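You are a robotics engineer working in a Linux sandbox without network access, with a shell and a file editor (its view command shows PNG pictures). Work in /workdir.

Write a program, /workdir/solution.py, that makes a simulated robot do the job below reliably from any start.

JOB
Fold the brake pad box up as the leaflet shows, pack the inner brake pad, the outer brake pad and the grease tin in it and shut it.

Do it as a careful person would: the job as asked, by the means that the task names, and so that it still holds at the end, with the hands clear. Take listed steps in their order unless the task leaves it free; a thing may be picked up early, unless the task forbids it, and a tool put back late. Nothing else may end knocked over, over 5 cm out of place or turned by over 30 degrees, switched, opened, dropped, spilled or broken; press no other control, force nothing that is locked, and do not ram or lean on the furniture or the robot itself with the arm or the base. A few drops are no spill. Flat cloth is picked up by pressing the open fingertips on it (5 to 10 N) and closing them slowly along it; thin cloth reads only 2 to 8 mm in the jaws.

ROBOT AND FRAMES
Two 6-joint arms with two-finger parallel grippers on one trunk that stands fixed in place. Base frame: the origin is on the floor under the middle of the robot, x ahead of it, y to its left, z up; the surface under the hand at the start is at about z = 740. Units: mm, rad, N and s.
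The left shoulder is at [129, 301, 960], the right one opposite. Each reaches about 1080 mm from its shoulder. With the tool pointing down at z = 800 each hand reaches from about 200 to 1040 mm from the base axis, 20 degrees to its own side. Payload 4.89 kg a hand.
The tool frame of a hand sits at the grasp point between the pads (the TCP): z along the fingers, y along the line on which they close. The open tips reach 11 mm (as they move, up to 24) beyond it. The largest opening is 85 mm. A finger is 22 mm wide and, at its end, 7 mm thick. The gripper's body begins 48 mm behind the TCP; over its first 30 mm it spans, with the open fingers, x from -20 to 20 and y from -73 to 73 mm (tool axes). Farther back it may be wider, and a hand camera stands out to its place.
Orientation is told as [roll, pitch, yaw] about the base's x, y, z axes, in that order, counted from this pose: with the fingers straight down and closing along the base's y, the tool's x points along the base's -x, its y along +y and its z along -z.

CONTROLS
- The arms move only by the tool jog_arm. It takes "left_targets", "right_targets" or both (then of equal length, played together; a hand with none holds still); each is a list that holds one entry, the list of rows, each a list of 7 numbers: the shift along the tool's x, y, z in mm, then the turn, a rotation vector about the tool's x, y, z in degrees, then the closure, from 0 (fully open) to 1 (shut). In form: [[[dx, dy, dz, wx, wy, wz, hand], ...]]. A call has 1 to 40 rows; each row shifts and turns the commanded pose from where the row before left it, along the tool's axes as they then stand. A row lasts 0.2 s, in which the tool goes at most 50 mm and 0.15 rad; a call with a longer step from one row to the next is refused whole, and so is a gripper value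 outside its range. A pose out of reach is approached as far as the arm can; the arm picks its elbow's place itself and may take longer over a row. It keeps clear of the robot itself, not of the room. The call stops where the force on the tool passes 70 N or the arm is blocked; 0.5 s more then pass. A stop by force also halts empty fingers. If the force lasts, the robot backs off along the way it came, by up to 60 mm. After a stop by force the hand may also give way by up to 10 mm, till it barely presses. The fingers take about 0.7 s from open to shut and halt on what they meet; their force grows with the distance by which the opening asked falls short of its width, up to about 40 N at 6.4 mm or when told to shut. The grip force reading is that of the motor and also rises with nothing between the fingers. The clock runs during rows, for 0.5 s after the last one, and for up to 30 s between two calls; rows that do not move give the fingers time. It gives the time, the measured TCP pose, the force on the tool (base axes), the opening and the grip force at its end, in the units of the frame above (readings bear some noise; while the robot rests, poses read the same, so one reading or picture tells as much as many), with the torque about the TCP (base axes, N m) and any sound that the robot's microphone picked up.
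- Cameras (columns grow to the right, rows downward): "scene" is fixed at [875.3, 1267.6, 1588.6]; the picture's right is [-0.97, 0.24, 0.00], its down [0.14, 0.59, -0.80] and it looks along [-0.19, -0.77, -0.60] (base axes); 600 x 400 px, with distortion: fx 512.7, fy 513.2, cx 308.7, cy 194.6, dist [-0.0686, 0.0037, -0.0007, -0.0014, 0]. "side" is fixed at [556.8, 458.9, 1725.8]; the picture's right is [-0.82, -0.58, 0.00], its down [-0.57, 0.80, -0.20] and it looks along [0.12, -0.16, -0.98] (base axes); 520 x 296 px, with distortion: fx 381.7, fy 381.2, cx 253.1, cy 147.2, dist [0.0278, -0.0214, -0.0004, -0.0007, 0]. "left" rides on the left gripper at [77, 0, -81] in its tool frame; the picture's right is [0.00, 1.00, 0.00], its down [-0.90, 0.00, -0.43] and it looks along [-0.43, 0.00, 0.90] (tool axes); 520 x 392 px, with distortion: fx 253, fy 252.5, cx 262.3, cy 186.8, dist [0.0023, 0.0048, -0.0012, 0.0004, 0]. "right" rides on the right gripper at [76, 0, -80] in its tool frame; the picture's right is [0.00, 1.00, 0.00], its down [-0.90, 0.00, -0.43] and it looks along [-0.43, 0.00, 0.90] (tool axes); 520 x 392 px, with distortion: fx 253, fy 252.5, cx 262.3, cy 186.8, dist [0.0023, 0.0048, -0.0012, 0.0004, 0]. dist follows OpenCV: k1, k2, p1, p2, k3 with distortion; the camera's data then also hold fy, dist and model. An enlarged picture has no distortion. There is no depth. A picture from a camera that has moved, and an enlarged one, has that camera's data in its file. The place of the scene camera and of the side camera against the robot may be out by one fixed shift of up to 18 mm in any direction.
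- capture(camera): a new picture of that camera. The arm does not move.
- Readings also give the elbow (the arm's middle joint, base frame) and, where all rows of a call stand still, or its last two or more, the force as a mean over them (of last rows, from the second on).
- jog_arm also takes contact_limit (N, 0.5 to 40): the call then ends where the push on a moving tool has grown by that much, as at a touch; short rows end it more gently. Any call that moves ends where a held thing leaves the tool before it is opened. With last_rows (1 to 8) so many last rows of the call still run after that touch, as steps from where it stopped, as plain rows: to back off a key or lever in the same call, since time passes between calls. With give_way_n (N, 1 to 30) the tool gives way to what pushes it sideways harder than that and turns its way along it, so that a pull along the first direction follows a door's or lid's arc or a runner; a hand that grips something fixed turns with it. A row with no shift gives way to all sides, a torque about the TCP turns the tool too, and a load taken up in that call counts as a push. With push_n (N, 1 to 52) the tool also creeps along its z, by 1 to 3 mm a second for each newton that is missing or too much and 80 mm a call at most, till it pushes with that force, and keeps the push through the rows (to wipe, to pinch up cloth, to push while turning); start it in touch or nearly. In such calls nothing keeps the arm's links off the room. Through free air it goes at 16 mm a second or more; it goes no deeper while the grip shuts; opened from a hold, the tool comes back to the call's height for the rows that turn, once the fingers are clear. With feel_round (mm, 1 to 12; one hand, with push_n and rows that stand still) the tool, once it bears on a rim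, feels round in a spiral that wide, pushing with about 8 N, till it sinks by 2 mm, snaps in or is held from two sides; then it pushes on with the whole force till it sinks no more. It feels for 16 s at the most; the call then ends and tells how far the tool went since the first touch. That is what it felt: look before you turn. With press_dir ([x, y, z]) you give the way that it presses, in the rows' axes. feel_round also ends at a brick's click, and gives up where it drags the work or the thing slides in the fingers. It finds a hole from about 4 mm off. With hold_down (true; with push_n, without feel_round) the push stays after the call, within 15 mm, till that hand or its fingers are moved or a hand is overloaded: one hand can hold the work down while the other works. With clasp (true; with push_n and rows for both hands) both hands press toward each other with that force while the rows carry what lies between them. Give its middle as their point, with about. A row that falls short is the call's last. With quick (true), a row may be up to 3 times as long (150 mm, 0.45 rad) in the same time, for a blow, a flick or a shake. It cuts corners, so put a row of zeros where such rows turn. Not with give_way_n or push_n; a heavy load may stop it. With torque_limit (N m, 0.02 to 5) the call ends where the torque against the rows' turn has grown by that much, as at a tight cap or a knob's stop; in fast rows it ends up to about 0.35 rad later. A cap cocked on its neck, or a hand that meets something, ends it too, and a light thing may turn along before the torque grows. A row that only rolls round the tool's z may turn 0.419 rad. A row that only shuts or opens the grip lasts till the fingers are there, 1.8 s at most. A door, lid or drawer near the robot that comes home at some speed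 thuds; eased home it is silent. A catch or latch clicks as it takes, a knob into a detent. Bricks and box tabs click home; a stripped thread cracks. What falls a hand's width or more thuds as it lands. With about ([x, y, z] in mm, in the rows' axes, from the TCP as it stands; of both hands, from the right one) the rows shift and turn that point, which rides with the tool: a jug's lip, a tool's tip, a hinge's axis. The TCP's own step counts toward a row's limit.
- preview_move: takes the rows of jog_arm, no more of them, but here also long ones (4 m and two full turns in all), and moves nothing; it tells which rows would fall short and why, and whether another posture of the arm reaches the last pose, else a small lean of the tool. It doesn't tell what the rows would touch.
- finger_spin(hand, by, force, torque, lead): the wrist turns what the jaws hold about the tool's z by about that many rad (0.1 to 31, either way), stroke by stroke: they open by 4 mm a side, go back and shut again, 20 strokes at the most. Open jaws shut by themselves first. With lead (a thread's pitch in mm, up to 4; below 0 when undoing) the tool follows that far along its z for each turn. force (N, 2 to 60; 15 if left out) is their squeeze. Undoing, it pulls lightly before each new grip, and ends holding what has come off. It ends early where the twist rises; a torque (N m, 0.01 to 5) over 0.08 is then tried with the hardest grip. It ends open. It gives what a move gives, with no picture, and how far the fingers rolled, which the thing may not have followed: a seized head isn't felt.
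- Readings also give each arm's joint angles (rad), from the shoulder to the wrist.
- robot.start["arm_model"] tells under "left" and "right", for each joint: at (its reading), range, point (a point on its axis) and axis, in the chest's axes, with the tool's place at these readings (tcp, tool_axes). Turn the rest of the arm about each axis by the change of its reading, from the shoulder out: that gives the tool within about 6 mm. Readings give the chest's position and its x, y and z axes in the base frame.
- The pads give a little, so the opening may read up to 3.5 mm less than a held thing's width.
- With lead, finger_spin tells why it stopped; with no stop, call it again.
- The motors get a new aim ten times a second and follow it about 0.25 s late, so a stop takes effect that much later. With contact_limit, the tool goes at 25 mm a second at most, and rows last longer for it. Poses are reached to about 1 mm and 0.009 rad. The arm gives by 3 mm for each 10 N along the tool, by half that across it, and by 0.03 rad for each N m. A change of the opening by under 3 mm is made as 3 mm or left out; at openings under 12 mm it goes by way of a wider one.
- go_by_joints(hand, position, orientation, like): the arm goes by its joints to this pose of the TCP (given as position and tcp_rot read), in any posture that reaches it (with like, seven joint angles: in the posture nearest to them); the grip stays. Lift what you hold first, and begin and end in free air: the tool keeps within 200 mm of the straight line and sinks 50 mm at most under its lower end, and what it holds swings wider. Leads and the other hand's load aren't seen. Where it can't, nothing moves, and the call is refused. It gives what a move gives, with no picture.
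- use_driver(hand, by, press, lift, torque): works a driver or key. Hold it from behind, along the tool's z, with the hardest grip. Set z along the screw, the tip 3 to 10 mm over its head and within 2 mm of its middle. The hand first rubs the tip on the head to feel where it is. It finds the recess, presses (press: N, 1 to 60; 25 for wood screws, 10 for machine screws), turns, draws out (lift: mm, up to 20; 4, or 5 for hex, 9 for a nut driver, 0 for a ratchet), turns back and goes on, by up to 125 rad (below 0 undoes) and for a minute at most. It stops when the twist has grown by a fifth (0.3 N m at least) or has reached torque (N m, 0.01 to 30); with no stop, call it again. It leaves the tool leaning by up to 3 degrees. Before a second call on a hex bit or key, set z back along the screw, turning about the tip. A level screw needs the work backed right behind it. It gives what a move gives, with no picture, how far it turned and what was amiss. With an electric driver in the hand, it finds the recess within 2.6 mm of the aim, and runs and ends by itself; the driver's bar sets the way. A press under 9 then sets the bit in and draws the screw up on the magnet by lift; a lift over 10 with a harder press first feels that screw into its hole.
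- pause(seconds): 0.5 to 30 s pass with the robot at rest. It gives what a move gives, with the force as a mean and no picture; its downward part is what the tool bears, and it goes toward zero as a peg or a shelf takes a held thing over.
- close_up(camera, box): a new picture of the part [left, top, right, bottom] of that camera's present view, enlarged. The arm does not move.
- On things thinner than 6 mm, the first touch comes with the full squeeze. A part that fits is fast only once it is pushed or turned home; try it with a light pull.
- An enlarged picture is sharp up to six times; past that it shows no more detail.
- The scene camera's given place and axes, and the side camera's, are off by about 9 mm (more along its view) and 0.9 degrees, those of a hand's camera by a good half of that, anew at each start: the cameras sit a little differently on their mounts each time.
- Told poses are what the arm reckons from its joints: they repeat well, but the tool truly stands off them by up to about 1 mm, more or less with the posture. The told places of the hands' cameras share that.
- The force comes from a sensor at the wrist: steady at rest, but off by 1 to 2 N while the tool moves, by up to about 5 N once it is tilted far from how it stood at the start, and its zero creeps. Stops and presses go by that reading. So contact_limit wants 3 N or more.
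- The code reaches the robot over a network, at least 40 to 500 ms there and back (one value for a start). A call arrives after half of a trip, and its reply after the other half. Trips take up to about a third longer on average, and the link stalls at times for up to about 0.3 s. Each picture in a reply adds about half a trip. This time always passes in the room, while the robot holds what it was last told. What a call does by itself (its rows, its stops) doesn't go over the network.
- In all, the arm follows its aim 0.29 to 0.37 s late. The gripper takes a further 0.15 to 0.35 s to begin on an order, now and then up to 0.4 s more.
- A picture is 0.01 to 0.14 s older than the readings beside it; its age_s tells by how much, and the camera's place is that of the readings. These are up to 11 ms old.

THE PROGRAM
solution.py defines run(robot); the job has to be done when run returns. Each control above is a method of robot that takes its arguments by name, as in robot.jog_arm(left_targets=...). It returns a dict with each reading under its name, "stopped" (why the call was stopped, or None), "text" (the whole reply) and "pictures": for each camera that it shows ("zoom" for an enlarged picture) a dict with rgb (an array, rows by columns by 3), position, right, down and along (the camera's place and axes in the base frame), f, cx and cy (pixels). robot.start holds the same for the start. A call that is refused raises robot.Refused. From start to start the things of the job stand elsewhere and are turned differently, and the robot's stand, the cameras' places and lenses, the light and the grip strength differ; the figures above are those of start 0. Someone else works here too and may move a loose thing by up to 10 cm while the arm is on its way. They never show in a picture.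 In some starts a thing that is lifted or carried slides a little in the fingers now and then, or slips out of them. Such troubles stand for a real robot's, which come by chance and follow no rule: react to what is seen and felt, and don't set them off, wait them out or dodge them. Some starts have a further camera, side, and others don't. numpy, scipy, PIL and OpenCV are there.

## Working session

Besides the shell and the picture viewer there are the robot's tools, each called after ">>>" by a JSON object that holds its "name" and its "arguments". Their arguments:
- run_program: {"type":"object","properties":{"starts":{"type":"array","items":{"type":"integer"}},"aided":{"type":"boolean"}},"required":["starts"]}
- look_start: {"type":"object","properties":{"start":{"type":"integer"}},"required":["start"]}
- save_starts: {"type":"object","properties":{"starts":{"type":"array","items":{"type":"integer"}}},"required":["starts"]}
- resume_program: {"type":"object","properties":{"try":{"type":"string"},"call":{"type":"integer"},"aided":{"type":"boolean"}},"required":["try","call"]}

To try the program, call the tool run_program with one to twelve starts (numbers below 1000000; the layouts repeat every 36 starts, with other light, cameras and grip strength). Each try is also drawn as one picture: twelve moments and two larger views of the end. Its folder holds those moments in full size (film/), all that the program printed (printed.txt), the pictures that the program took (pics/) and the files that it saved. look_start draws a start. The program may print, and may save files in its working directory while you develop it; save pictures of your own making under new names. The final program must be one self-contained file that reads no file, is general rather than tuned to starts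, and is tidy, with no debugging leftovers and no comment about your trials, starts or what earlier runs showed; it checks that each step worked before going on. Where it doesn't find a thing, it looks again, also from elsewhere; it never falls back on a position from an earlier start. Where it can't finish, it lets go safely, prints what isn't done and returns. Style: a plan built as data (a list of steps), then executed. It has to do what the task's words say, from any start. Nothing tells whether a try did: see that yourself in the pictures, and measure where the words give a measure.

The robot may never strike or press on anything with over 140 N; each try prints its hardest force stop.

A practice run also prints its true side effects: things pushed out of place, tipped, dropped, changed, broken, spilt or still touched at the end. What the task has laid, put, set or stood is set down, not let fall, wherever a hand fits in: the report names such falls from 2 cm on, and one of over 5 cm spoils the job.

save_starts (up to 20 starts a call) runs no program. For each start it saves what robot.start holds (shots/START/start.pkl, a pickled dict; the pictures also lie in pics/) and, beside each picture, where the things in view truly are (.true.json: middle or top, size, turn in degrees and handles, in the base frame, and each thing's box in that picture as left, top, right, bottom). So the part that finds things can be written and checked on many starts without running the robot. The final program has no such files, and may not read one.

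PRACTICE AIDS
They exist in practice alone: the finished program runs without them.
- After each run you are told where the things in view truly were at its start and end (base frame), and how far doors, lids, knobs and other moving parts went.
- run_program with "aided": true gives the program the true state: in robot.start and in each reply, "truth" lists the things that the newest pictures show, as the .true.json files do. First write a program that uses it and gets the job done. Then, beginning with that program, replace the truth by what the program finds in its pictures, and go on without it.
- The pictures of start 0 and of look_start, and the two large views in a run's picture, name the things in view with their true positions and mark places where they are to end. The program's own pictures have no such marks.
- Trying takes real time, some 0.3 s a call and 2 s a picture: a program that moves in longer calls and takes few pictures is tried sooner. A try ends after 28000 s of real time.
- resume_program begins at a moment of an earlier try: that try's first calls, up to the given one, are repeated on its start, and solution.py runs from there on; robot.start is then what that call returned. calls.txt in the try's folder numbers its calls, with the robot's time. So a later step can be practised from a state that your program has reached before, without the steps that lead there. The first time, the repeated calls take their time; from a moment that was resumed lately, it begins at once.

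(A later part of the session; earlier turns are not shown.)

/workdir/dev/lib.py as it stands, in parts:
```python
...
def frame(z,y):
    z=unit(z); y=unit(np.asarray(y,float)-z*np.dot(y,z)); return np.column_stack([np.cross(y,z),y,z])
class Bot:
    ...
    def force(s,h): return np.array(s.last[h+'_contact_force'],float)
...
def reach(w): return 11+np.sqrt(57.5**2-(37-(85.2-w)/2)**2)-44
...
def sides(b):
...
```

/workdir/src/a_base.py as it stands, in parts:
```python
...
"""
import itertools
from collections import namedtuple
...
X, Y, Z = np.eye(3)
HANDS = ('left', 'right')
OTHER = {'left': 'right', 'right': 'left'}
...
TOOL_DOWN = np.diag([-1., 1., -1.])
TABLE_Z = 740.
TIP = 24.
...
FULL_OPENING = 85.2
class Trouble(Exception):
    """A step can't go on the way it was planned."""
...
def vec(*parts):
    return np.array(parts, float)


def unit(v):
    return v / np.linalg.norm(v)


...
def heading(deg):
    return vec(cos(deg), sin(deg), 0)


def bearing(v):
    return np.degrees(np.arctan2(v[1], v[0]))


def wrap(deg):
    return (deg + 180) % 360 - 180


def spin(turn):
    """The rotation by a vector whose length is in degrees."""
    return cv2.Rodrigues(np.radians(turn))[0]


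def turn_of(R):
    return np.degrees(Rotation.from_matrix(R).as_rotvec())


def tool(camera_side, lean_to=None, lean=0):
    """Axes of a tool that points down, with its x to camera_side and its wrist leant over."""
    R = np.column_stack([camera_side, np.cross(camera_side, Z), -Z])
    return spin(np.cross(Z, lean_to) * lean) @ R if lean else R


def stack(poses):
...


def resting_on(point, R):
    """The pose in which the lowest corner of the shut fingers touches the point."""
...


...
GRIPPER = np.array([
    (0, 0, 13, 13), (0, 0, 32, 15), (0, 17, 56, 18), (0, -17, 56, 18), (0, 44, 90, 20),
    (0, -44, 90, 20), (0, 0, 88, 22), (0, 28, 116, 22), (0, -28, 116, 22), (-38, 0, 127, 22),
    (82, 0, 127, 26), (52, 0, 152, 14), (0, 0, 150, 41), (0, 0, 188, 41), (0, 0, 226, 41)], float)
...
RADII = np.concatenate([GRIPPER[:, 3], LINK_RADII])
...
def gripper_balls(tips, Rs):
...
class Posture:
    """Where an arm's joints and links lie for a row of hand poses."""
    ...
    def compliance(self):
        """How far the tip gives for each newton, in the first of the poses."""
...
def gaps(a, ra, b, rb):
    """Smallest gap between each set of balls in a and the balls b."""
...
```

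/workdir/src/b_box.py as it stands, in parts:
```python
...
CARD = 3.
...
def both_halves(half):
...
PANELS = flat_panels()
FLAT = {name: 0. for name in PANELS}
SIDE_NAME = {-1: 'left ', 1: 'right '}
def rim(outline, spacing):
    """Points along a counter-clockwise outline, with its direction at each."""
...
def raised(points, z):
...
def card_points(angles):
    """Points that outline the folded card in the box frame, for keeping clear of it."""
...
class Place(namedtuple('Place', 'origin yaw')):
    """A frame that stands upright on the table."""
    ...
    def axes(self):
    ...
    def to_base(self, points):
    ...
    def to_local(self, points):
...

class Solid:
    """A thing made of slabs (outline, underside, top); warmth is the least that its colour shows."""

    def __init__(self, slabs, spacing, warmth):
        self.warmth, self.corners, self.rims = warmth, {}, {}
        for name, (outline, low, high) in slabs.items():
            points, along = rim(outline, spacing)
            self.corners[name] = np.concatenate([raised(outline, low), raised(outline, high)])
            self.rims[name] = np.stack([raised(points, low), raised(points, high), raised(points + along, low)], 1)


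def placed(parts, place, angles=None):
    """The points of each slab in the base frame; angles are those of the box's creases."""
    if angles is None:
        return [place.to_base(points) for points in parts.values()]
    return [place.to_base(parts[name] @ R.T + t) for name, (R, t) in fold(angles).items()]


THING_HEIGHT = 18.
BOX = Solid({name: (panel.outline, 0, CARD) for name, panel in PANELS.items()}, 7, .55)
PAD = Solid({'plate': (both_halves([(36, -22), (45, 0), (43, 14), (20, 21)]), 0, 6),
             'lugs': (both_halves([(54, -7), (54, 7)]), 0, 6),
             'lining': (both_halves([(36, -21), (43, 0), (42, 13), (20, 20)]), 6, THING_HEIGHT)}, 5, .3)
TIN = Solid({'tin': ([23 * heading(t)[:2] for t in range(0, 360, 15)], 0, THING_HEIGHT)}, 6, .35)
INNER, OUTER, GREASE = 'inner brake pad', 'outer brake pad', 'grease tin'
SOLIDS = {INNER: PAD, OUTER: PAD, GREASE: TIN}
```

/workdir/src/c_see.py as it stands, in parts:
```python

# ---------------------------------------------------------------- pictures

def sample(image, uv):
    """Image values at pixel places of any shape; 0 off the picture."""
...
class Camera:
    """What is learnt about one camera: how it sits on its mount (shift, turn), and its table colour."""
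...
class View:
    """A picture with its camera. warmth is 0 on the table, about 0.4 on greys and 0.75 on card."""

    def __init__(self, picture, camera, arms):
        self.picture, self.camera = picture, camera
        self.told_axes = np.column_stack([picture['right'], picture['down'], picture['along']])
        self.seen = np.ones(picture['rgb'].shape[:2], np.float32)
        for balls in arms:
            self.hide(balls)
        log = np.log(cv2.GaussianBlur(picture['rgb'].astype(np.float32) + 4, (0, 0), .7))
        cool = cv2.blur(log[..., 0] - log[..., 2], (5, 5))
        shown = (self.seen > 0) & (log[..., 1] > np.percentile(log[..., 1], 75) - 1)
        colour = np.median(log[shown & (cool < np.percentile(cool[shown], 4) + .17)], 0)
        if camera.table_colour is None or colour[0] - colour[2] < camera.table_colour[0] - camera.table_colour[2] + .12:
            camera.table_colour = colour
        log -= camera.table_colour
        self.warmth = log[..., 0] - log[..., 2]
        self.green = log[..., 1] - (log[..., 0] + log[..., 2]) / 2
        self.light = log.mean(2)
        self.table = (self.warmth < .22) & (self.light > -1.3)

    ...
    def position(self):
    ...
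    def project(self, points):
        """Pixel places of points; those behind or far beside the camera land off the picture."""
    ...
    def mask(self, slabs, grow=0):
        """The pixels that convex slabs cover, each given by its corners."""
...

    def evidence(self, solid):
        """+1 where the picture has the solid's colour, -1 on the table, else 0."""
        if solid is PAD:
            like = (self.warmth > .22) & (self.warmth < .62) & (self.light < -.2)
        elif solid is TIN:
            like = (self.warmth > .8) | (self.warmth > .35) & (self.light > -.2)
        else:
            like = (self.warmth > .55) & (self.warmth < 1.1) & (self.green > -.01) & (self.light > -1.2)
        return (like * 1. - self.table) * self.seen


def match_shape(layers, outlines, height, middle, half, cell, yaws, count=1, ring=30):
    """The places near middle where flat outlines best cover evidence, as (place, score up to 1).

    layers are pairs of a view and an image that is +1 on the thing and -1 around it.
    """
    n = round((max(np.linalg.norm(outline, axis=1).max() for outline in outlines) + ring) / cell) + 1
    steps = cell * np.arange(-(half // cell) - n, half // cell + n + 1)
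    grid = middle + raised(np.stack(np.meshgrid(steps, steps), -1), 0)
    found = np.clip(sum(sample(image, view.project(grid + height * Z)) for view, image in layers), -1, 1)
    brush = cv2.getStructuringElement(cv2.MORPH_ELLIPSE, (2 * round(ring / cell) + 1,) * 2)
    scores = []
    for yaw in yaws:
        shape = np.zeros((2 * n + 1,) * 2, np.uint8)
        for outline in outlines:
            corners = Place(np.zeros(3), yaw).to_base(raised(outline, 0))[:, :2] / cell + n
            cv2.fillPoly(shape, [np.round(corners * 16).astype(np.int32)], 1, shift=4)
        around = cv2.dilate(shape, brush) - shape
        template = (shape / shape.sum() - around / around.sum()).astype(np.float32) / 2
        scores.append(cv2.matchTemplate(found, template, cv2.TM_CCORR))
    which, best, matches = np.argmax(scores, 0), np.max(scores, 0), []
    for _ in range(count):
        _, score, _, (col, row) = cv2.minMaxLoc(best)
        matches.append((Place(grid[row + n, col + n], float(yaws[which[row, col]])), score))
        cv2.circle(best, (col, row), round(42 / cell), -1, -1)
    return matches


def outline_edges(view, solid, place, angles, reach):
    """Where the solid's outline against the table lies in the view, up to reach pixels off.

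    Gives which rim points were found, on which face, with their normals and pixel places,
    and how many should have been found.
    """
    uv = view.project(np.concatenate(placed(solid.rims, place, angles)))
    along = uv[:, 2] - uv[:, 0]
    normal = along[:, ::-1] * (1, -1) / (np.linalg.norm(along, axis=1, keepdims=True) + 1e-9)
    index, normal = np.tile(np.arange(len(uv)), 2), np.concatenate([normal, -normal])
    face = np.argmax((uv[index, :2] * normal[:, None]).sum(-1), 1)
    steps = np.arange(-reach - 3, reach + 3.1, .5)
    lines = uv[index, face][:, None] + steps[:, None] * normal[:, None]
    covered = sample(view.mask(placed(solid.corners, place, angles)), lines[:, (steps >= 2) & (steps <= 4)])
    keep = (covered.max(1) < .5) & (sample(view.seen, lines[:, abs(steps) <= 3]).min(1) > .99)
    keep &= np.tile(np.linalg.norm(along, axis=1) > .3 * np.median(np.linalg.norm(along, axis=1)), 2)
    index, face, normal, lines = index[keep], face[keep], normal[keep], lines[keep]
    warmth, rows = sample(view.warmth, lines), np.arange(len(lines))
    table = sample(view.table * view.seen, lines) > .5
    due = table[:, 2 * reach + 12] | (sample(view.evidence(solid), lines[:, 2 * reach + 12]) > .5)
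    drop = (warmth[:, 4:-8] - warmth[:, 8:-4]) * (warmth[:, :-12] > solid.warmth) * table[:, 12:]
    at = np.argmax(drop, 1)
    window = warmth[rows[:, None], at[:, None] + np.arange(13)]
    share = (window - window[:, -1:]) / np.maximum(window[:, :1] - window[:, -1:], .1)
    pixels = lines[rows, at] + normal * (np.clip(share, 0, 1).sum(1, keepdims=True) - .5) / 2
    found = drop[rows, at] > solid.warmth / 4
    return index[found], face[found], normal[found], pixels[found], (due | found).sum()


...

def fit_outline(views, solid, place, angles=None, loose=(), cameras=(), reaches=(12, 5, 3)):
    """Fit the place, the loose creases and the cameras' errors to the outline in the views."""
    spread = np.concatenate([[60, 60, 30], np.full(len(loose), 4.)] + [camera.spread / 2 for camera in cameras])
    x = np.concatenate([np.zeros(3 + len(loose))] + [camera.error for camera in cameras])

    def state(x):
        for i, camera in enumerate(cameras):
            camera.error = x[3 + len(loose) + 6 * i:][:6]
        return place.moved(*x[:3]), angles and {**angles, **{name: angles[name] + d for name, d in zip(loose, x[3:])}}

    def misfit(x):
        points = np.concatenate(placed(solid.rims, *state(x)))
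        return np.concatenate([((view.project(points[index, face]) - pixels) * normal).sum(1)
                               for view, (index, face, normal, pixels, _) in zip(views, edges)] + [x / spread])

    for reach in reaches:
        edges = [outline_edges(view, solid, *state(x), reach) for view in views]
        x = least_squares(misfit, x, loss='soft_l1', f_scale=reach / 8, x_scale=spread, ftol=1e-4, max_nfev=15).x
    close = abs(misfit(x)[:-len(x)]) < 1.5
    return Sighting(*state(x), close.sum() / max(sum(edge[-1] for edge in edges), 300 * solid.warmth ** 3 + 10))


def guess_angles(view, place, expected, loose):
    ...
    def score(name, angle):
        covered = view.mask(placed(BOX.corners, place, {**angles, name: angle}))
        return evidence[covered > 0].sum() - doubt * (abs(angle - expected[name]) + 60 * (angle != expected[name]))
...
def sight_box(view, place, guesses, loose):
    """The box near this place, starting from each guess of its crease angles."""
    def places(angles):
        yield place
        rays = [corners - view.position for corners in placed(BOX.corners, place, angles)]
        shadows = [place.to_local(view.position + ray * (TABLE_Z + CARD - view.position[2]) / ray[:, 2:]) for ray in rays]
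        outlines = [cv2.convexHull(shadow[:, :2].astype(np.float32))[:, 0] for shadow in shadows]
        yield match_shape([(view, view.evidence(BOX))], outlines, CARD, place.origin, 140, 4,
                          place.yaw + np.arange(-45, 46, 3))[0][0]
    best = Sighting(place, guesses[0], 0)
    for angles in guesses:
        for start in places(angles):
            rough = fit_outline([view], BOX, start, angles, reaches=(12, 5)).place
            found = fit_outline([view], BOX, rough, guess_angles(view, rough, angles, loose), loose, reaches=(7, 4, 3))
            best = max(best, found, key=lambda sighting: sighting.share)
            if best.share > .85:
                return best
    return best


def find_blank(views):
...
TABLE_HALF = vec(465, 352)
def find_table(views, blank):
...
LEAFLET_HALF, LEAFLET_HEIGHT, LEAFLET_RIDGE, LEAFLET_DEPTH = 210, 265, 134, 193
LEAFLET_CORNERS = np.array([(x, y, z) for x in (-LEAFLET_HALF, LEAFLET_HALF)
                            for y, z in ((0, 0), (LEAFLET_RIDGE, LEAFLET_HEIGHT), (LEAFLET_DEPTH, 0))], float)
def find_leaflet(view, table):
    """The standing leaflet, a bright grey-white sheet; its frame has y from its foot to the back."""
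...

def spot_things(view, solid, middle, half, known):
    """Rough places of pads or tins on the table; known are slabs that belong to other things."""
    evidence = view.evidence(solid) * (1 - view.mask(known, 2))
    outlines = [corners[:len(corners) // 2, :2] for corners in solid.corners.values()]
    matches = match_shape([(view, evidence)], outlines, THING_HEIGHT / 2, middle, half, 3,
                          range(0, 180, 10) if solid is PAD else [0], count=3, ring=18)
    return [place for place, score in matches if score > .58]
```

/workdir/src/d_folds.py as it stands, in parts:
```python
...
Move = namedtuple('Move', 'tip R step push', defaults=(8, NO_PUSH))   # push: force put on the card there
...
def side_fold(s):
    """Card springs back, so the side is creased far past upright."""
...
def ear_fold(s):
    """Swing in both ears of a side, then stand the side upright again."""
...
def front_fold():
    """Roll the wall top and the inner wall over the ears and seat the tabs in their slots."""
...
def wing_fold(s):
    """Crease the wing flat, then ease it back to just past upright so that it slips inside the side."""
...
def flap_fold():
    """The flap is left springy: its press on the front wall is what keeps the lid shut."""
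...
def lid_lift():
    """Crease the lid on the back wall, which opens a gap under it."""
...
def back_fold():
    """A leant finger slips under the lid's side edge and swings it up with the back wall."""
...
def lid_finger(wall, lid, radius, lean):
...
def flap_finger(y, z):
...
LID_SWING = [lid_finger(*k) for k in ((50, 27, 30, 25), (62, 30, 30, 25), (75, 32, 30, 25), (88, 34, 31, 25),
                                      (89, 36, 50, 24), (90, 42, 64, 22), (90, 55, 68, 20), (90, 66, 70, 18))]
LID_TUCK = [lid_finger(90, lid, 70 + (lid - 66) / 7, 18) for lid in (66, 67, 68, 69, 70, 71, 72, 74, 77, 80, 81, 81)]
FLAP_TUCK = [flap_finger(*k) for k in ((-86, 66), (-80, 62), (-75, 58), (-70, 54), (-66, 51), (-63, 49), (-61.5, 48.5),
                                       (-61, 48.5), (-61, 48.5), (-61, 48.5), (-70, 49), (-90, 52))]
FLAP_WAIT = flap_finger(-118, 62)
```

View /workdir/tmp/a.png

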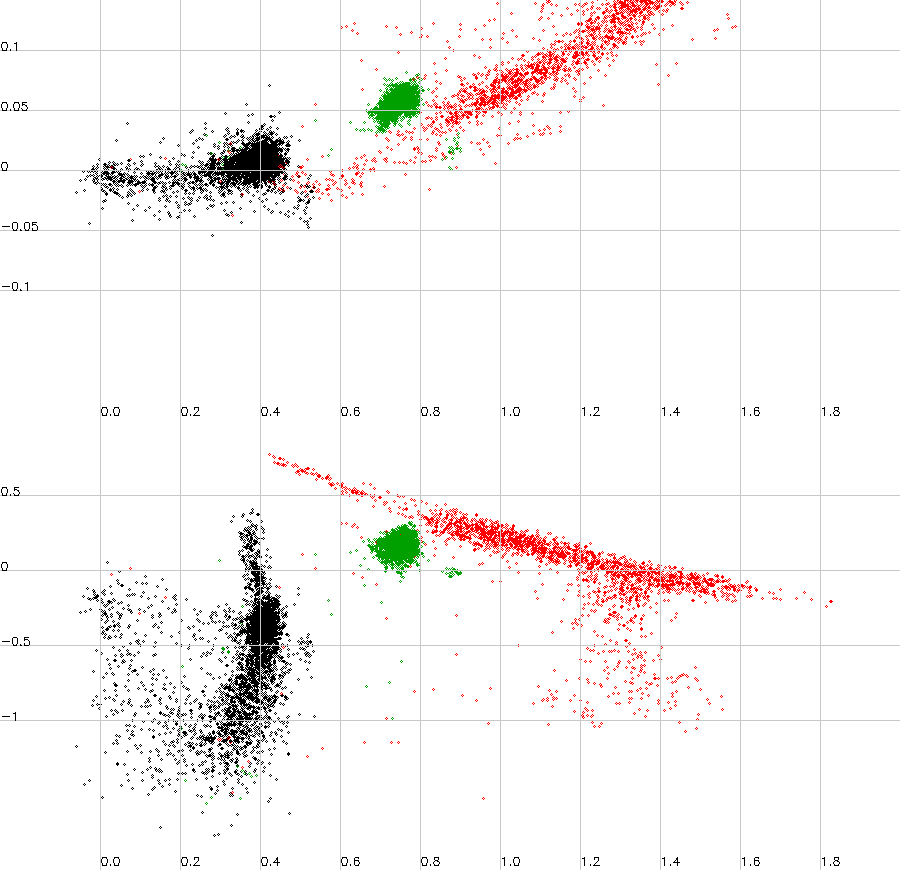

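```bash
cd /workdir; python - <<'EOF'
c=open('src/c_see.py').read()
i=c.index("    def evidence(self, solid):"); j=c.index("def match_shape")
c=c[:i]+'''    def evidence(self, solid):
        """+1 where the picture has the solid's colour, -1 on what it may lie on, else 0."""
        card = (self.warmth > .57) & (self.warmth < .95) & (self.light > -1.4)
        if solid is BOX:
            return (card * 1. - self.table) * self.seen
        if solid is PAD:
            like = (self.warmth > .2) & (self.warmth < .57) & (self.light < -.15)
        else:
            like = (self.warmth > .9) | (self.warmth > .4) & (self.light > .25) & (self.green < .035)
        return np.where(like, 1., -1. * (card | self.table)) * self.seen

    def shadows(self, slabs, place):
        """The outlines that slabs cover on the level of a place, in its frame."""
        rays = [corners - self.position for corners in slabs]
        feet = [self.position + ray * (place.origin[2] - self.position[2]) / ray[:, 2:] for ray in rays]
        return [cv2.convexHull(place.to_local(points)[:, :2].astype(np.float32))[:, 0] for points in feet]


'''+c[j:]
c=c.replace('''        rays = [corners - view.position for corners in placed(BOX.corners, place, angles)]
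        shadows = [place.to_local(view.position + ray * (TABLE_Z + CARD - view.position[2]) / ray[:, 2:]) for ray in rays]
        outlines = [cv2.convexHull(shadow[:, :2].astype(np.float32))[:, 0] for shadow in shadows]
        yield match_shape([(view, view.evidence(BOX))], outlines, CARD, place.origin, 140, 4,
''','''        outlines = view.shadows(placed(BOX.corners, place, angles), place)
        yield match_shape([(view, view.evidence(BOX))], outlines, 0, place.origin, 140, 4,
''')
c=c.replace("def outline_edges(view, solid, place, angles, reach):\n    \"\"\"Where the solid's","def outline_edges(view, place, angles, reach):\n    \"\"\"Where the box's")
c=c.replace("placed(solid.rims, place, angles)","placed(RIMS, place, angles)").replace("view.mask(placed(solid.corners, place, angles))","view.mask(placed(BOX.corners, place, angles))")
c=c.replace("view.evidence(solid), lines","view.evidence(BOX), lines").replace("> solid.warmth)","> .55)").replace("> solid.warmth / 4","> .14")
c=c.replace("def fit_outline(views, solid, place, angles=None,","def fit_outline(views, place, angles,").replace("placed(solid.rims, *state(x))","placed(RIMS, *state(x))")
c=c.replace("outline_edges(view, solid, *state(x), reach)","outline_edges(view, *state(x), reach)").replace("300 * solid.warmth ** 3 + 10","60").replace("angles and {**angles","{**angles")
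c=c.replace("fit_outline([view], BOX, ","fit_outline([view], ")
c=c.replace("BOX.corners","BOX")
c=c.replace("np.where(view.table & (view.light > -.7) | view.mask(placed(BOX, blank, FLAT)), 1., -.5)\n               * view.seen * (1 - view.mask(placed(BOX, blank, FLAT), 2))) for view in views]",
 "np.where(view.table & (view.light > -.7), 1., -.5) * view.seen\n               * (1 - view.mask(placed(BOX, blank, FLAT), 2))) for view in views]")
i=c.index("def spot_things")
c=c[:i]+'''def spot_things(view, solid, middle, half, ignored):
    """Rough places of pads or tins within half of middle; ignored are slabs that hold none."""
    evidence = view.evidence(solid) * (1 - view.mask(ignored, 2))
    outlines = [corners[:len(corners) // 2, :2] for corners in solid.values()]
    matches = match_shape([(view, evidence)], outlines, THING_HEIGHT * .6, middle, half, 3,
                          range(0, 180, 10) if solid is PAD else [0], count=4, ring=18)
    return [place for place, score in matches if score > .58]


def sight_thing(view, solid, place):
    """The exact place of a pad or tin that is within about 15 mm of this one, and its score."""
    layers = [(view, view.evidence(solid))]
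    for half, turns in ((18, np.arange(-16, 17, 4)), (4, np.arange(-4, 4.1, 1))):
        outlines = view.shadows(placed(solid, place), place)
        place, score = match_shape(layers, outlines, 0, place.origin, half, 1,
                                   place.yaw + (turns if solid is PAD else np.zeros(1)), ring=7)[0]
    return place, score


def inked(image):
    """The lettering in an image, cropped to its extent and brought to one size and contrast."""
    word = cv2.morphologyEx((image > .45).astype(np.uint8), cv2.MORPH_CLOSE, np.ones((5, 15), np.uint8))
    stats = cv2.connectedComponentsWithStats(word)[2][1:]
    if not len(stats):
        return np.zeros((16, 80))
    x, y, width, height, _ = stats[np.argmax(stats[:, 4])]
    ink = cv2.GaussianBlur(cv2.resize(image[y:y + height, x:x + width].astype(np.float32), (80, 16)), (0, 0), 1.2)
    return (ink - ink.mean()) / (ink.std() + 1e-6)


def read_label(view, place):
    """Which pad this is, by the word on its lining, and by how much that word fits better."""
    grid = raised(np.stack(np.meshgrid(np.arange(-38, 38, .25), np.arange(15, -15, -.25)), -1), THING_HEIGHT)
    face = sample(view.picture['rgb'].mean(2), view.project(place.to_base(grid)))
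    ground = np.median(face)
    ink = inked((face - ground) / max(np.percentile(face, 99) - ground, 1))
    fits = {}
    for name in (INNER, OUTER):
        letters = [cv2.putText(np.zeros((70, 70), np.uint8), letter, (8, 58), cv2.FONT_HERSHEY_SIMPLEX, 2, 1, 9)
                   for letter in name[:5].upper()]
        word = inked(np.hstack([np.pad(letter[:, letter.any(0)], ((0, 0), (3, 3))) for letter in letters]))
        fits[name] = max((ink * word).mean(), (ink[::-1, ::-1] * word).mean())
    return max(fits, key=fits.get), abs(fits[INNER] - fits[OUTER])
'''
open('src/c_see.py','w').write(c)
b=open('src/b_box.py').read()
i=b.index("class Solid:"); j=b.index("def placed")
b=b[:i]+'''def slab(outline, low, high):
    return np.concatenate([raised(outline, low), raised(outline, high)])


'''+b[j:]
i=b.index("THING_HEIGHT = 18.")
b=b[:i]+'''THING_HEIGHT = 18.
BOX = {name: slab(panel.outline, 0, CARD) for name, panel in PANELS.items()}
RIMS = {name: np.stack([raised(points, 0), raised(points, CARD), raised(points + along, 0)], 1)
        for name, panel in PANELS.items() for points, along in [rim(panel.outline, 7)]}
PAD = {'lining': slab(both_halves([(34, -21), (43, -8), (43, 8), (34, 21)]), 0, THING_HEIGHT),
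       'lugs': slab(both_halves([(54, -7), (54, 7)]), 0, 6)}
TIN = {'lid': slab([23 * heading(t)[:2] for t in range(0, 360, 15)], 0, THING_HEIGHT)}
INNER, OUTER, GREASE = 'inner brake pad', 'outer brake pad', 'grease tin'
SOLIDS = {INNER: PAD, OUTER: PAD, GREASE: TIN}
'''
open('src/b_box.py','w').write(b)
EOF
cat > src/e_plan.py <<'EOF'


# ---------------------------------------------------------------- the room

def thing_balls(name, place):
    """Centres of balls of radius 25 that cover a pad or the tin."""
    return place.to_base(np.array([(x, 0, 5) for x in ((-32, 0, 32) if SOLIDS[name] is PAD else (0,))]))


def nearest(points, others):
    """Least distance from each set of points to the others."""
    return gaps(points, np.zeros(points.shape[-2]), others, np.zeros(len(others)))


class Room:
    """What is known of the workplace, and how far an arm keeps from everything in it."""

    def __init__(self):
        self.table = self.leaflet = self.box = None
        self.angles, self.things = dict(FLAT), {}

    def from_leaflet(self, points):
        if self.leaflet is None:
            return points[..., 2] - TABLE_Z - LEAFLET_HEIGHT
        x, y, z = np.moveaxis(self.leaflet.to_local(points), -1, 0)
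        face = unit(vec(-LEAFLET_HEIGHT, LEAFLET_RIDGE))
        before = np.maximum.reduce([face[0] * y + face[1] * z, y - LEAFLET_DEPTH, z - LEAFLET_HEIGHT])
        return np.hypot(np.maximum(before, 0), np.maximum(abs(x) - LEAFLET_HALF, 0))

    def from_wall(self, points):
        """The table's edge behind the leaflet counts as a wall."""
        if self.leaflet is None:
            return np.full(points.shape[:-1], np.inf)
        back = self.leaflet.axes[:, 1] @ self.table.axes[:, :2]
        i = np.argmax(abs(back))
        return TABLE_HALF[i] - np.sign(back[i]) * self.table.to_local(points)[..., i]

    def from_table_edge(self, points):
        return (TABLE_HALF - abs(self.table.to_local(points)[..., :2])).min(-1)

    def loose(self, but=()):
        return np.concatenate([np.zeros((1, 3))] + [thing_balls(*thing) for thing in self.things.items()
                                                    if thing[0] not in but])

    def card(self, above=-1):
        """Points on the box's card, but for those that lie lower than above."""
        if self.box is None:
            return np.zeros((1, 3))
        points = card_points(self.angles)
        return np.concatenate([np.zeros((1, 3)), self.box.to_base(points[points[:, 2] > above])])

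    def margin(self, hand, tips, Rs, but=()):
        """For each pose how many mm the arm has to spare, and the balls that cover it."""
        arm = Posture(hand, tips, Rs)
        around = np.minimum(self.from_leaflet(arm.balls), self.from_wall(arm.balls)) - RADII - 10
        stand = np.maximum(arm.balls[..., 0] - 150, arm.balls[..., 2] - 820) - RADII
        things = self.loose(but)
        low = gaps(arm.balls[:, :12], RADII[:12], things, np.full(len(things), 25.))
        return np.minimum.reduce([arm.slack, around.min(1), stand.min(1), 2 * low + 16]), arm.balls


def between(balls, others):
    """Gap from each of several arms to all of the other arm's poses."""
    return gaps(balls, RADII, others.reshape(-1, 3), np.tile(RADII, len(others)))


def from_card(balls, card):
    return gaps(balls[:, :len(GRIPPER)], GRIPPER[:, 3], card, np.zeros(len(card)))


# ---------------------------------------------------------------- routes and viewpoints

REST = {'left': (vec(380, 450, 1080), tool(-X)), 'right': (vec(380, -370, 1080), tool(-X))}
ROW_SHIFT, ROW_TURN = 45, 7.5


def unwound(hand, pose):
    """A hand's axes as a lean and a heading that runs on through the wrist's range."""
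    arm, R = Posture(hand, *stack([pose])), pose[1]
    axis = np.cross(-Z, R[:, 2])
    lean = axis / max(np.linalg.norm(axis), 1e-9) * np.degrees(np.arctan2(np.linalg.norm(axis), -R[2, 2]))
    about = arm.pan[0] + 180 - arm.roll[0]
    return np.append(lean, about + wrap(bearing(spin(-lean) @ R[:, 0]) - about))


def routes(hand, start, goal):
    """Ways between two poses, as lists of poses: up, across at some height, and down."""
    def over(pose, height):
        tip = pose[0] + max(height - pose[0][2], 0) * Z
        arm = Posture(hand, *stack([(tip, pose[1])]))
        inward = unit((arm.shoulder[0] - tip) * (1, 1, 0))
        return tip + inward * np.clip((25 - arm.slack[0]) / 2, 0, (tip[2] - pose[0][2]) / 2)
    first, last = unwound(hand, start), unwound(hand, goal)
    for height in TABLE_Z + vec(0, 70, 130, 210, 290, 360):
        up, down = over(start, height), over(goal, height)
        middle = (up + down) / 2
        aside = np.cross(unit(down - up + 1e-3), Z)
        for bend in [k * (REST[hand][0] - middle) * (1, 1, 0) for k in (0, .3, .6, 1)] + [130 * aside, -130 * aside]:
            stops = [(start[0], first), (up, first), (middle + bend, (first + last) / 2), (down, last), (goal[0], last)]
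            poses = []
            for (p, a), (q, b) in zip(stops, stops[1:]):
                n = int(np.ceil(max(np.linalg.norm(q - p) / ROW_SHIFT, np.linalg.norm(b - a) / ROW_TURN) - 1e-6))
                poses += [(p + (q - p) * k, spin((a + (b - a) * k)[:3]) @ tool(heading((a + (b - a) * k)[3])))
                          for k in np.arange(1, n + 1) / max(n, 1)]
            yield poses or [goal]


def plan_route(room, hand, start, goal, other, carried=None):
    """The shortest way that keeps clear of everything, or None. other are the other arm's balls."""
    card = room.card(6)

    def margins(poses):
        tips, Rs = stack(poses)
        spare, balls = room.margin(hand, tips, Rs, [carried])
        free = 2 * from_card(balls, card)
        if carried:
            load = np.array([thing_balls(carried, Place(tip + 12 * Z, bearing(R[:, 0]))) for tip, R in poses])
            free = np.minimum(free, 2 * nearest(load, card) - 50)
        return np.minimum.reduce([spare, free, between(balls, other[None]) - 10])

    def height_cost(poses):
        return sum(tip[2] - TABLE_Z for tip, _ in poses) / 50 if carried else 0
    least = min(margins([start, goal]).min(), 2) - 2
    ways = [(len(poses) + height_cost(poses) + (np.maximum(20 - spare, 0) ** 2).sum() / 40, poses)
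            for poses in routes(hand, start, goal) for spare in [margins(poses)] if spare.min() >= least]
    return min(ways, key=lambda way: way[0])[1] if ways else None


LEANS = [(X, 0)] + [(heading(to), lean) for lean in (15, 30, 45) for to in range(0, 360, 45)]
LOOK_AXES = np.array([tool(heading(yaw), *lean) for lean in LEANS for yaw in range(0, 360, 30)])
CAMERA_AT = vec(77, 0, -105)
CAMERA_AXES = np.array([(0, -.9, -.43), (1, 0, 0), (0, -.43, .9)])
SIGHT = unit(vec(-.19, 0, .98))


def viewpoint(room, hand, points, others, distance, cost):
    """The pose from which a hand's camera best sees the points. cost(eyes, Rs) adds to their price."""
    Rs = np.tile(LOOK_AXES, (3, 1, 1))
    far = np.repeat(distance * vec(1, 1.2, 1.5), len(LOOK_AXES))
    eyes = (points.min(0) + points.max(0)) / 2 - far[:, None] * (Rs @ SIGHT)
    tips = eyes - Rs @ CAMERA_AT
    spare, balls = room.margin(hand, tips, Rs)
    spare = np.minimum.reduce([spare, between(balls, others) - 15, from_card(balls, room.card()) - 25])
    keep = spare > 12
    if not keep.any():
        return -np.inf, None
    Rs, far, eyes, tips, spare = Rs[keep], far[keep], eyes[keep], tips[keep], spare[keep]
    rays = points - eyes[:, None]
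    x, y, z = np.moveaxis(rays @ Rs @ CAMERA_AXES, -1, 0)
    inside = (abs(x) < .95 * z) & (y > -.68 * z) & (y < .13 * z)
    to_balls = others[0] - eyes[:, None]
    along = np.clip(rays @ to_balls.transpose(0, 2, 1) / (rays ** 2).sum(-1, keepdims=True), 0, 1)
    apart = (to_balls ** 2).sum(-1)[:, None] - along ** 2 * (rays ** 2).sum(-1, keepdims=True)
    seen = inside & (apart > (RADII + 5) ** 2).all(-1)
    score = 100 * seen.mean(1) + np.minimum(spare, 30) / 2 - 40 * far / distance - cost(eyes, Rs)
    i = np.argmax(score)
    return score[i], (tips[i], Rs[i])


def angle_to(Rs, R):
    return np.degrees(np.arccos(np.clip(((Rs * R).sum((-1, -2)) - 1) / 2, -1, 1)))


def slant(rays, direction):
    return np.degrees(np.arccos(np.clip(rays @ unit(direction) / np.linalg.norm(rays, axis=-1), -1, 1)))


# ---------------------------------------------------------------- choosing hands and places

def moves_of(actions):
    return [move for action in actions
            for move in (action.moves if isinstance(action, Sweep) else [action]) if isinstance(move, Move)]


def key_poses(moves, spacing=35):
    """A thinned list of poses that stands for the moves, with the way in and out from above."""
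    kept = [(moves[0].tip + 50 * Z, moves[0].R), (moves[-1].tip + 50 * Z, moves[-1].R)]
    extremes = [pick(moves, key=lambda move: move.tip[i]) for i in range(2) for pick in (min, max)]
    for apart, some in ((5, extremes), (spacing, moves)):
        for move in some:
            if min(np.linalg.norm(move.tip - tip) for tip, _ in kept) > apart:
                kept.append(move[:2])
    return stack(kept)


PRESS_AXES = [(tool(heading(to + twist), heading(to), lean), lean / 6 + (twist > 0))
              for lean in (12, 21, 30) for to in range(0, 360, 45) for twist in (0, 45, 90, 180, 270, 315)]
ENOUGH = 25


class Chooser:
    """The ways to make one fold from these angles: which hand works, and how the other holds."""

    def __init__(self, fold_, angles):
        self.ways = []
        card = np.concatenate([card_points({**angles, **stage}) for stage in [{}] + fold_.stages])
        card = np.concatenate([-100 * Z[None], card[card[:, 2] > 8]])
        tips, Rs = stack([resting_on(vec(x, y, CARD), R) for x, y in fold_.spots for R, _ in PRESS_AXES])
        cost = np.tile([cost for _, cost in PRESS_AXES], len(fold_.spots))
        balls, radii = gripper_balls(tips, Rs), GRIPPER[:, 3]
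        free = from_card(balls, card)
        for R in fold_.facings:
            actions = fold_.actions(R, angles)
            poses = key_poses(moves_of(actions))
            worker = gripper_balls(*poses).reshape(-1, 3)
            room = np.minimum(3 * free, gaps(balls, radii, worker, np.tile(radii, len(poses[0]))) + 8)
            keep = np.flatnonzero(room > 5)
            keep = keep[np.argsort(cost[keep] - np.minimum(room[keep], ENOUGH), kind='stable')]
            self.ways.append((actions, poses, tips[keep], Rs[keep], cost[keep], room[keep]))

    def best(self, room, place, but=()):
        """(margin, working hand, its actions, the holding hand's pose in the box frame)"""
        best, top = (-np.inf, None, None, None), -np.inf
        for (actions, poses, tips, Rs, cost, free), hand in itertools.product(self.ways, HANDS):
            spare, worker = room.margin(hand, *place.pose(poses), but)
            limit = min(spare.min(), ENOUGH)
            if limit - 2 <= top:
                continue
            held, holder = room.margin(OTHER[hand], *place.pose((tips, Rs)), but)
            bound = np.minimum(np.minimum(held, free), limit)
            order = np.argsort(cost - bound, kind='stable')
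            for i in range(0, len(order), 24):
                some = order[i:i + 24]
                if bound[some[0]] - cost[some[0]] <= top:
                    break
                margin = np.minimum(bound[some], between(holder[some], worker))
                k = np.argmax(margin - cost[some])
                if margin[k] - cost[some[k]] > top:
                    top, best = margin[k] - cost[some[k]], (margin[k], hand, actions, (tips[some[k]], Rs[some[k]]))
        return best


class Shutter:
    """The two ways to share out the shutting between the hands."""
    swing = key_poses([LID_WAIT] + LID_SWING + LID_TUCK)
    tuck = key_poses([FLAP_WAIT] + FLAP_TUCK)
    ways = [(None, swing), (None, tuck)]

    def best(self, room, place, but=()):
        """(margin, the hand that swings the lid)"""
        margins = []
        for hand in HANDS:
            a, swinger = room.margin(hand, *place.pose(self.swing), but)
            b, tucker = room.margin(OTHER[hand], *place.pose(self.tuck), but)
            margins.append((min(a.min(), b.min(), between(swinger, tucker).min() + 5, ENOUGH), hand))
        return max(margins)


def footing(choosers):
    """The points of the box frame at which fingers work low over the table."""
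    tips = np.concatenate([way[1][0] for chooser in choosers for way in chooser.ways])
    return tips[tips[:, 2] < 30]


def way_of_box(start, goal):
    """Places that the box passes: it slides, then it turns."""
    shift, turn = goal.origin - start.origin, wrap(goal.yaw - start.yaw)
    slid = [start.moved(*(k * shift)[:2]) for k in np.linspace(0, 1, int(np.linalg.norm(shift) / 25) + 2)]
    return slid, [slid[-1].moved(0, 0, k * turn) for k in np.linspace(0, 1, int(abs(turn) / 5) + 2)]


def on_table(room, place, choosers):
    """How far the box, and the fingers that bear on the table, keep from its edges."""
    tips = np.concatenate([footing(choosers), raised(PANELS['floor'].outline, 0)])
    return room.from_table_edge(place.to_base(tips[tips[:, 2] < 1])).min()


def work_place(room, choosers):
    """The nearest place for the box at which all these steps are in easy reach."""
    card, order = card_points(room.angles)[::3], list(choosers)
    options = sorted((np.hypot(dx, dy) / 60 + (turn != 0) * (6 + abs(turn) / 15), dx, dy, turn)
                     for dx, dy in itertools.product(range(-560, 561, 20), repeat=2) for turn in range(-45, 46, 15))
    best, top = room.box, -np.inf
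    for cost, *change in options:
        if ENOUGH - cost <= top:
            break
        place = room.box.moved(*change)
        if max(np.hypot(place.origin[0] - 60, place.origin[1] - y) for y in (420, -420)) > 960:
            continue
        margin = min(on_table(room, place, choosers) - 5, room.from_leaflet(place.to_base(card)).min() - 15, ENOUGH)
        if margin - cost <= max(top, -10) or min(room.from_leaflet(passed.to_base(card)).min()
                                                 for passed in way_of_box(room.box, place)[1]) < 15:
            continue
        for chooser in list(order):
            margin = min(margin, chooser.best(room, place, SOLIDS)[0])
            if margin - cost <= top:
                order.insert(0, order.pop(order.index(chooser)))
                break
        else:
            best, top = place, margin - cost
    return best


SLIDE_AXES = [(tool(heading(to + twist), heading(to), lean), lean / 5 + (twist > 0))
              for lean in (8, 20, 30, 40) for to in range(0, 360, 30) for twist in (0, 90, 180, 270)]


def presses(room, hand, spots, places, but, card):
    """Ways for a hand to press on one of the spots all along the places, the best first.

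    Each is (margin less cost, spot, tool axes, the arm's balls).
    """
    ways = [(spot, R, cost) for spot in spots for R, cost in SLIDE_AXES]
    margin, arms = ENOUGH, []
    for place, lift in ((places[0], 50), (places[0], 0), (places[len(places) // 2], 0), (places[-1], 0)):
        tips, Rs = stack([resting_on(place.to_base(spot) + lift * Z, R) for spot, R, _ in ways])
        spare, balls = room.margin(hand, tips, Rs, but)
        margin = np.minimum(np.minimum(margin, spare), 3 * from_card(balls, card(place)))
        arms.append(balls)
    arms = np.stack(arms, 1)
    return sorted([(margin[i] - cost, spot, R, arms[i]) for i, (spot, R, cost) in enumerate(ways) if margin[i] > 3],
                  key=lambda way: -way[0])


def box_presses(room, places, turning, height):
    """{hand: (spot, tool axes)} for sliding the box with one hand or turning it with two."""
    standing = card_points(room.angles)
    standing = np.concatenate([-100 * Z[None], standing[standing[:, 2] > 8]])
    spots = [(0, 0)]
    if height == CARD:
        spots = [(60, 45), (-60, 45), (60, -45), (-60, -45)] + [(0, 200)] * (room.angles['lid'] < 5) if turning else [
            (0, 0), (0, 45), (0, -45)]
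    ways = {hand: presses(room, hand, raised(spots, height), places, SOLIDS, lambda place: place.to_base(standing))
            for hand in HANDS}
    if turning:
        found = [(min(a[0], b[0]) + np.linalg.norm(a[1] - b[1]) / 20, {'left': a[1:3], 'right': b[1:3]})
                 for a, b in itertools.product(ways['left'][::6][:40], ways['right'][::6][:40])
                 if np.linalg.norm(a[1] - b[1]) > 140 and between(a[3], b[3]).min() > 15]
    else:
        found = [(way[0], {hand: way[1:3]}) for hand in HANDS for way in ways[hand][:1]]
    if not found:
        raise Trouble('the box is out of reach for sliding')
    return max(found, key=lambda way: way[0])[1]


def thing_slide(room, name, keep_off, good):
    """(contacts, places) for the shortest slide of a thing away from these points to a good place."""
    thing, others, card = room.things[name], room.loose([name]), room.card()
    balls = thing_balls(name, thing)

    def free(shifts):
        moved = balls + shifts[:, None]
        return np.minimum.reduce([nearest(moved, card) - 25, nearest(moved, others) - 50,
                                  room.from_leaflet(moved).min(1) - 32, room.from_table_edge(moved).min(1) - 40])
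    shifts = raised(sorted(itertools.product(range(-390, 391, 15), repeat=2), key=lambda d: np.hypot(*d))[1:], 0)
    shifts = shifts[(free(shifts) > 6) & (nearest(balls + shifts[:, None], keep_off) > 25)]
    least, standing = min(free(np.zeros((1, 3)))[0] - 3, 4), room.card(8)
    for slack in (0, 12):
        passable = (shift for shift in shifts if free(np.linspace(0, 1, 16)[:, None] * shift).min() > least - slack)
        for shift in itertools.islice((shift for shift in passable if good(thing.moved(*shift[:2]))), 30):
            places = way_of_box(thing, thing.moved(*shift[:2]))[0]
            found = [(way[0], {hand: way[1:3]}) for hand in HANDS
                     for way in presses(room, hand, [THING_HEIGHT * Z], places, [name], lambda _: standing)[:1]]
            if found:
                return max(found, key=lambda way: way[0])[1], places
    raise Trouble(f'there is no way to slide the {name}')


# Where each thing goes in the box, and the direction across which the jaws then hold it.
BERTHS = {INNER: (vec(-49, 3, CARD), X), OUTER: (vec(49, 3, CARD), X), GREASE: (vec(0, 3, CARD), Y)}
GRASP_OPENING, CARRY_HEIGHT, CROSS_HEIGHT = 62, 30, 53
OPEN_FINGERS = np.array([(0, s * y, -z) for s in (-1, 1) for y, z in ((36, 12), (38, 32), (46, 56))], float)
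DOORSTEPS = raised([(-160, -20), (160, -20), (0, -160), (-160, -110), (160, -110)], CARRY_HEIGHT)


def packing(room, name, thing, hands=HANDS):
    """(margin, hand, grasp, the pose beside the box that it is carried to, its pose in the box)"""
    berth, across = BERTHS[name]
    card, others, ways = room.card(8), room.loose([name]), []
    flat = room.card()
    for hand in hands:
        grasps = [(thing.origin - Z, tool(heading(thing.yaw + turn)))
                  for turn in range(0, 360, 180 if SOLIDS[name] is PAD else 30)]
        tips, Rs = stack(grasps)
        spare, balls = room.margin(hand, tips, Rs, [name])
        fingers = tips[:, None] + OPEN_FINGERS @ Rs.transpose(0, 2, 1)
        spare = np.minimum.reduce([spare, room.margin(hand, tips + 45 * Z, Rs, [name])[0], 3 * from_card(balls, card),
                                   3 * (nearest(fingers, others) - 30), 3 * (nearest(fingers, flat) - 9)])
        for side, step in itertools.product((-1, 1), DOORSTEPS):
            R = tool(side * np.cross(across, Z))
            poses = [room.box.pose((tip, R)) for tip in (step, berth + CROSS_HEIGHT * Z, berth)]
            there = min(room.margin(hand, *stack(poses), SOLIDS)[0].min(), room.from_table_edge(poses[0][0]) + 10)
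            worth = np.minimum(spare, min(there, ENOUGH)) - angle_to(Rs, poses[0][1]) / 40
            i = np.argmax(worth)
            ways.append((worth[i] - np.linalg.norm(poses[0][0] - thing.origin) / 50,
                         (min(spare[i], there), hand, grasps[i], (step, R), (berth, R))))
    return max(ways, key=lambda way: way[0])[1]
EOF
cat >> src/d_folds.py <<'EOF'
LID_WAIT = Move(vec(0, 200, 55), LID_SWING[0].R)
LID_PRESS = [lid_finger(90, 86, 74, 14), lid_finger(90, 88.7, 75, 12)]
EOF
cat > src/f_arms.py <<'EOF'


# ---------------------------------------------------------------- moving the arms

def steps_to(start, moves):
    """Poses, one for each row, that lead through (tip, R, step) on straight lines."""
    poses, (p, R) = [], start
    for q, Q, step in moves:
        turn = turn_of(Q @ R.T)
        n = int(np.ceil(max(np.linalg.norm(q - p) / step, np.linalg.norm(turn) / ROW_TURN, 1) - 1e-6))
        poses += [(p + (q - p) * k, spin(turn * k) @ R) for k in np.arange(1, n + 1) / n]
        p, R = q, Q
    return poses


class Arms:
    """The two arms: what they were last told, what they read, and the rows that move them."""

    def __init__(self, robot):
        self.robot, self.reading = robot, robot.start
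        self.aim = {hand: self.pose(hand) for hand in HANDS}
        self.closure = {hand: np.clip(1 - self.opening(hand) / FULL_OPENING, 0, 1) for hand in HANDS}
        self.zero = {hand: np.zeros(3) for hand in HANDS}

    def pose(self, hand):
        R = Rotation.from_euler('xyz', self.reading[hand + '_tcp_rot']).as_matrix() @ TOOL_DOWN
        return self.reading[hand + '_position'] + TIP * R[:, 2], R

    def opening(self, hand):
        return self.reading[hand + '_grip_width']

    def push(self, hand):
        """The force that the hand puts on what it touches."""
        return self.zero[hand] - self.reading[hand + '_contact_force']

    def posture(self, hand):
        return Posture(hand, *stack([self.pose(hand)]))

    def rows(self, hand, poses):
        rows, (tip, R) = [], self.aim[hand]
        for to, Q in poses:
            shift = (to - TIP * Q[:, 2] - tip + TIP * R[:, 2]) @ R
            rows.append([float(k) for k in (*shift, *turn_of(R.T @ Q), self.closure[hand])])
            tip, R = to, Q
        return rows

    def play(self, paths, limit=None):
        """Run the hands through their poses together; a touch harder than limit is trouble."""
        count = max(len(path) for path in paths.values())
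        for i in range(0, count, 40):
            parts = {hand: (path + path[-1:] * count)[i:min(i + 40, count)] for hand, path in paths.items()}
            targets = {hand + '_targets': [self.rows(hand, part)] for hand, part in parts.items()}
            self.reading = self.robot.jog_arm(**targets, **({'contact_limit': limit} if limit else {}))
            self.aim.update({hand: part[-1] for hand, part in parts.items()})
            astray = any(np.linalg.norm(self.pose(hand)[0] - self.aim[hand][0])
                         > 12 + .7 * np.linalg.norm(self.push(hand)) for hand in parts)
            if self.reading['stopped'] or astray:
                self.aim = {hand: self.pose(hand) for hand in HANDS}
                raise Trouble(self.reading['stopped'] or 'an arm fell short of its aim')

    def go(self, hand, *moves, limit=None):
        self.play({hand: steps_to(self.aim[hand], moves)}, limit)

    def nudge(self, hand, shift, step, limit=None):
        self.go(hand, (self.aim[hand][0] + shift, self.aim[hand][1], step), limit=limit)

    def open(self, hand, width):
        if abs(self.closure[hand] - (1 - width / FULL_OPENING)) > .01:
            self.closure[hand] = 1 - width / FULL_OPENING
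            self.nudge(hand, np.zeros(3), 1)

    def wait(self, seconds):
        self.reading = self.robot.pause(seconds=seconds)

    def true_up(self, hand):
        """In free air: take out what the moves so far left over, and zero the force."""
        wanted, self.aim[hand] = self.aim[hand], self.pose(hand)
        self.play({hand: steps_to(self.aim[hand], [(*wanted, 10)]) + [wanted] * 2})
        self.zero[hand] = np.array(self.reading[hand + '_contact_force'], float)

    def settle(self, hand, push, along=None, rounds=3):
        """Creep till the hand pushes so, in all directions or along one; gives the shift of its aim."""
        start = self.aim[hand][0]
        for _ in range(rounds):
            give, missing = self.posture(hand).compliance(), push - self.push(hand)
            if along is not None:
                give, missing = along @ give @ along * np.eye(3), missing @ along * along
            if np.linalg.norm(missing) < 1 + np.linalg.norm(push) / 25:
                break
            self.nudge(hand, give @ missing, 4)
        return self.aim[hand][0] - start
EOF
cat > src/g_job.py <<'EOF'


# ---------------------------------------------------------------- the job

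OVERVIEWS = [{'left': (vec(x, left, 1090), tool(-X, -X, lean)), 'right': (vec(x, right, 1090), tool(-X, -X, lean))}
             for x, left, right, lean in ((480, 350, -150, 0), (560, 520, 100, 10), (560, 100, -320, 10))]


class Job:
    def __init__(self, robot):
        self.robot, self.arms, self.room = robot, Arms(robot), Room()
        self.cameras = {name: Camera(5, .5) if name in HANDS else Camera(12, .9) for name in robot.start['pictures']}
        self.pressing, self.held = set(), None
        self.creased, self.named, self.packed, self.done = [], set(), [], []
        self.calibrated = False

    # ------------------------------------------------------------ getting about

    def travel(self, hand, pose, carried=None):
        arms, other = self.arms, OTHER[hand]

        def route():
            return plan_route(self.room, hand, arms.aim[hand], pose, arms.posture(other).balls[0], carried)
        arms.aim[hand] = arms.pose(hand)
        near = between(Posture(hand, *stack([pose])).balls, arms.posture(other).balls)[0] < 15
        poses = None if near and self.is_idle(other) else route()
        if poses is None and self.is_idle(other):
            self.rest(other, make_way=True)
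            poses = route()
        if poses is None:
            raise Trouble(f'the {hand} arm has no free way')
        if not carried:
            arms.closure[hand] = 1.
        arms.play({hand: poses})

    def is_idle(self, hand):
        return hand not in self.pressing and not (self.held and self.held[0] == hand) and not self.is_resting(hand)

    def is_resting(self, hand):
        return np.linalg.norm(self.arms.pose(hand)[0] - REST[hand][0]) < 20

    def rest(self, hand, make_way=False):
        """Send a hand to its rest; one that makes way doesn't ask the other to move in its turn."""
        if not self.is_resting(hand):
            busy, self.pressing = self.pressing, self.pressing | ({OTHER[hand]} if make_way else set())
            try:
                self.travel(hand, REST[hand])
            finally:
                self.pressing = busy

    def approach(self, hand, pose, above=45, width=0):
        """Come down on a pose from above, stopping at any touch on the way."""
        self.travel(hand, (pose[0] + above * Z, pose[1]))
        self.arms.open(hand, width)
        self.arms.true_up(hand)
        self.arms.go(hand, (*pose, 8), limit=6)

    def press_on(self, hand, pose, force):
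        """Set a hand's fingertips down at the pose and bear on what is there."""
        self.approach(hand, (pose[0] + 6 * Z, pose[1]), above=50)
        self.pressing.add(hand)
        self.arms.nudge(hand, -8 * Z, 4)
        self.arms.settle(hand, -force * Z, Z)
        if self.arms.push(hand)[2] > -force / 2 or abs(self.arms.pose(hand)[0][2] - pose[0][2]) > 6:
            raise Trouble(f'the {hand} hand came down at the wrong height')

    def lift_off(self, hand):
        if -self.arms.push(hand)[2] > 12:
            self.arms.settle(hand, -4 * Z, rounds=1)
        self.arms.go(hand, *[(self.arms.aim[hand][0] + up * Z, self.arms.aim[hand][1], step)
                             for up, step in ((8, 4), (60, 20))])
        self.pressing.discard(hand)

    def slide(self, contacts, places, force):
        """Draw something through the places with fingertips that bear on it."""
        def tips(place):
            return {hand: resting_on(place.to_base(spot), R) for hand, (spot, R) in contacts.items()}
        for hand in HANDS:
            if hand not in contacts:
                self.rest(hand)
        for hand, pose in tips(places[0]).items():
            self.press_on(hand, pose, force)
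        for i in range(0, len(places) - 1, 3):
            start, end = tips(places[i]), tips(places[min(i + 3, len(places) - 1)])
            rows = int(max(np.linalg.norm(end[hand][0] - start[hand][0]) for hand in contacts) / 10) + 1
            self.arms.play({hand: [(self.arms.aim[hand][0] + (end[hand][0] - start[hand][0]) * (k + 1) / rows, R)
                                   for k in range(rows)] for hand, (_, R) in contacts.items()})
            for hand in contacts:
                if np.hypot(*self.arms.push(hand)[:2]) > force + 4:
                    raise Trouble('the slide met something')
                self.arms.settle(hand, -force * Z, Z, rounds=1)
        for hand in contacts:
            self.lift_off(hand)

    # ------------------------------------------------------------ looking

    def capture(self, camera):
        picture = self.robot.capture(camera=camera)['pictures'][camera]
        return View(picture, self.cameras[camera], [self.arms.posture(hand).balls[0] for hand in HANDS])

    def go_look(self, hands, points, distance, cost=None, others=None):
        """Take one of these hands to where it sees the points well; gives that hand."""
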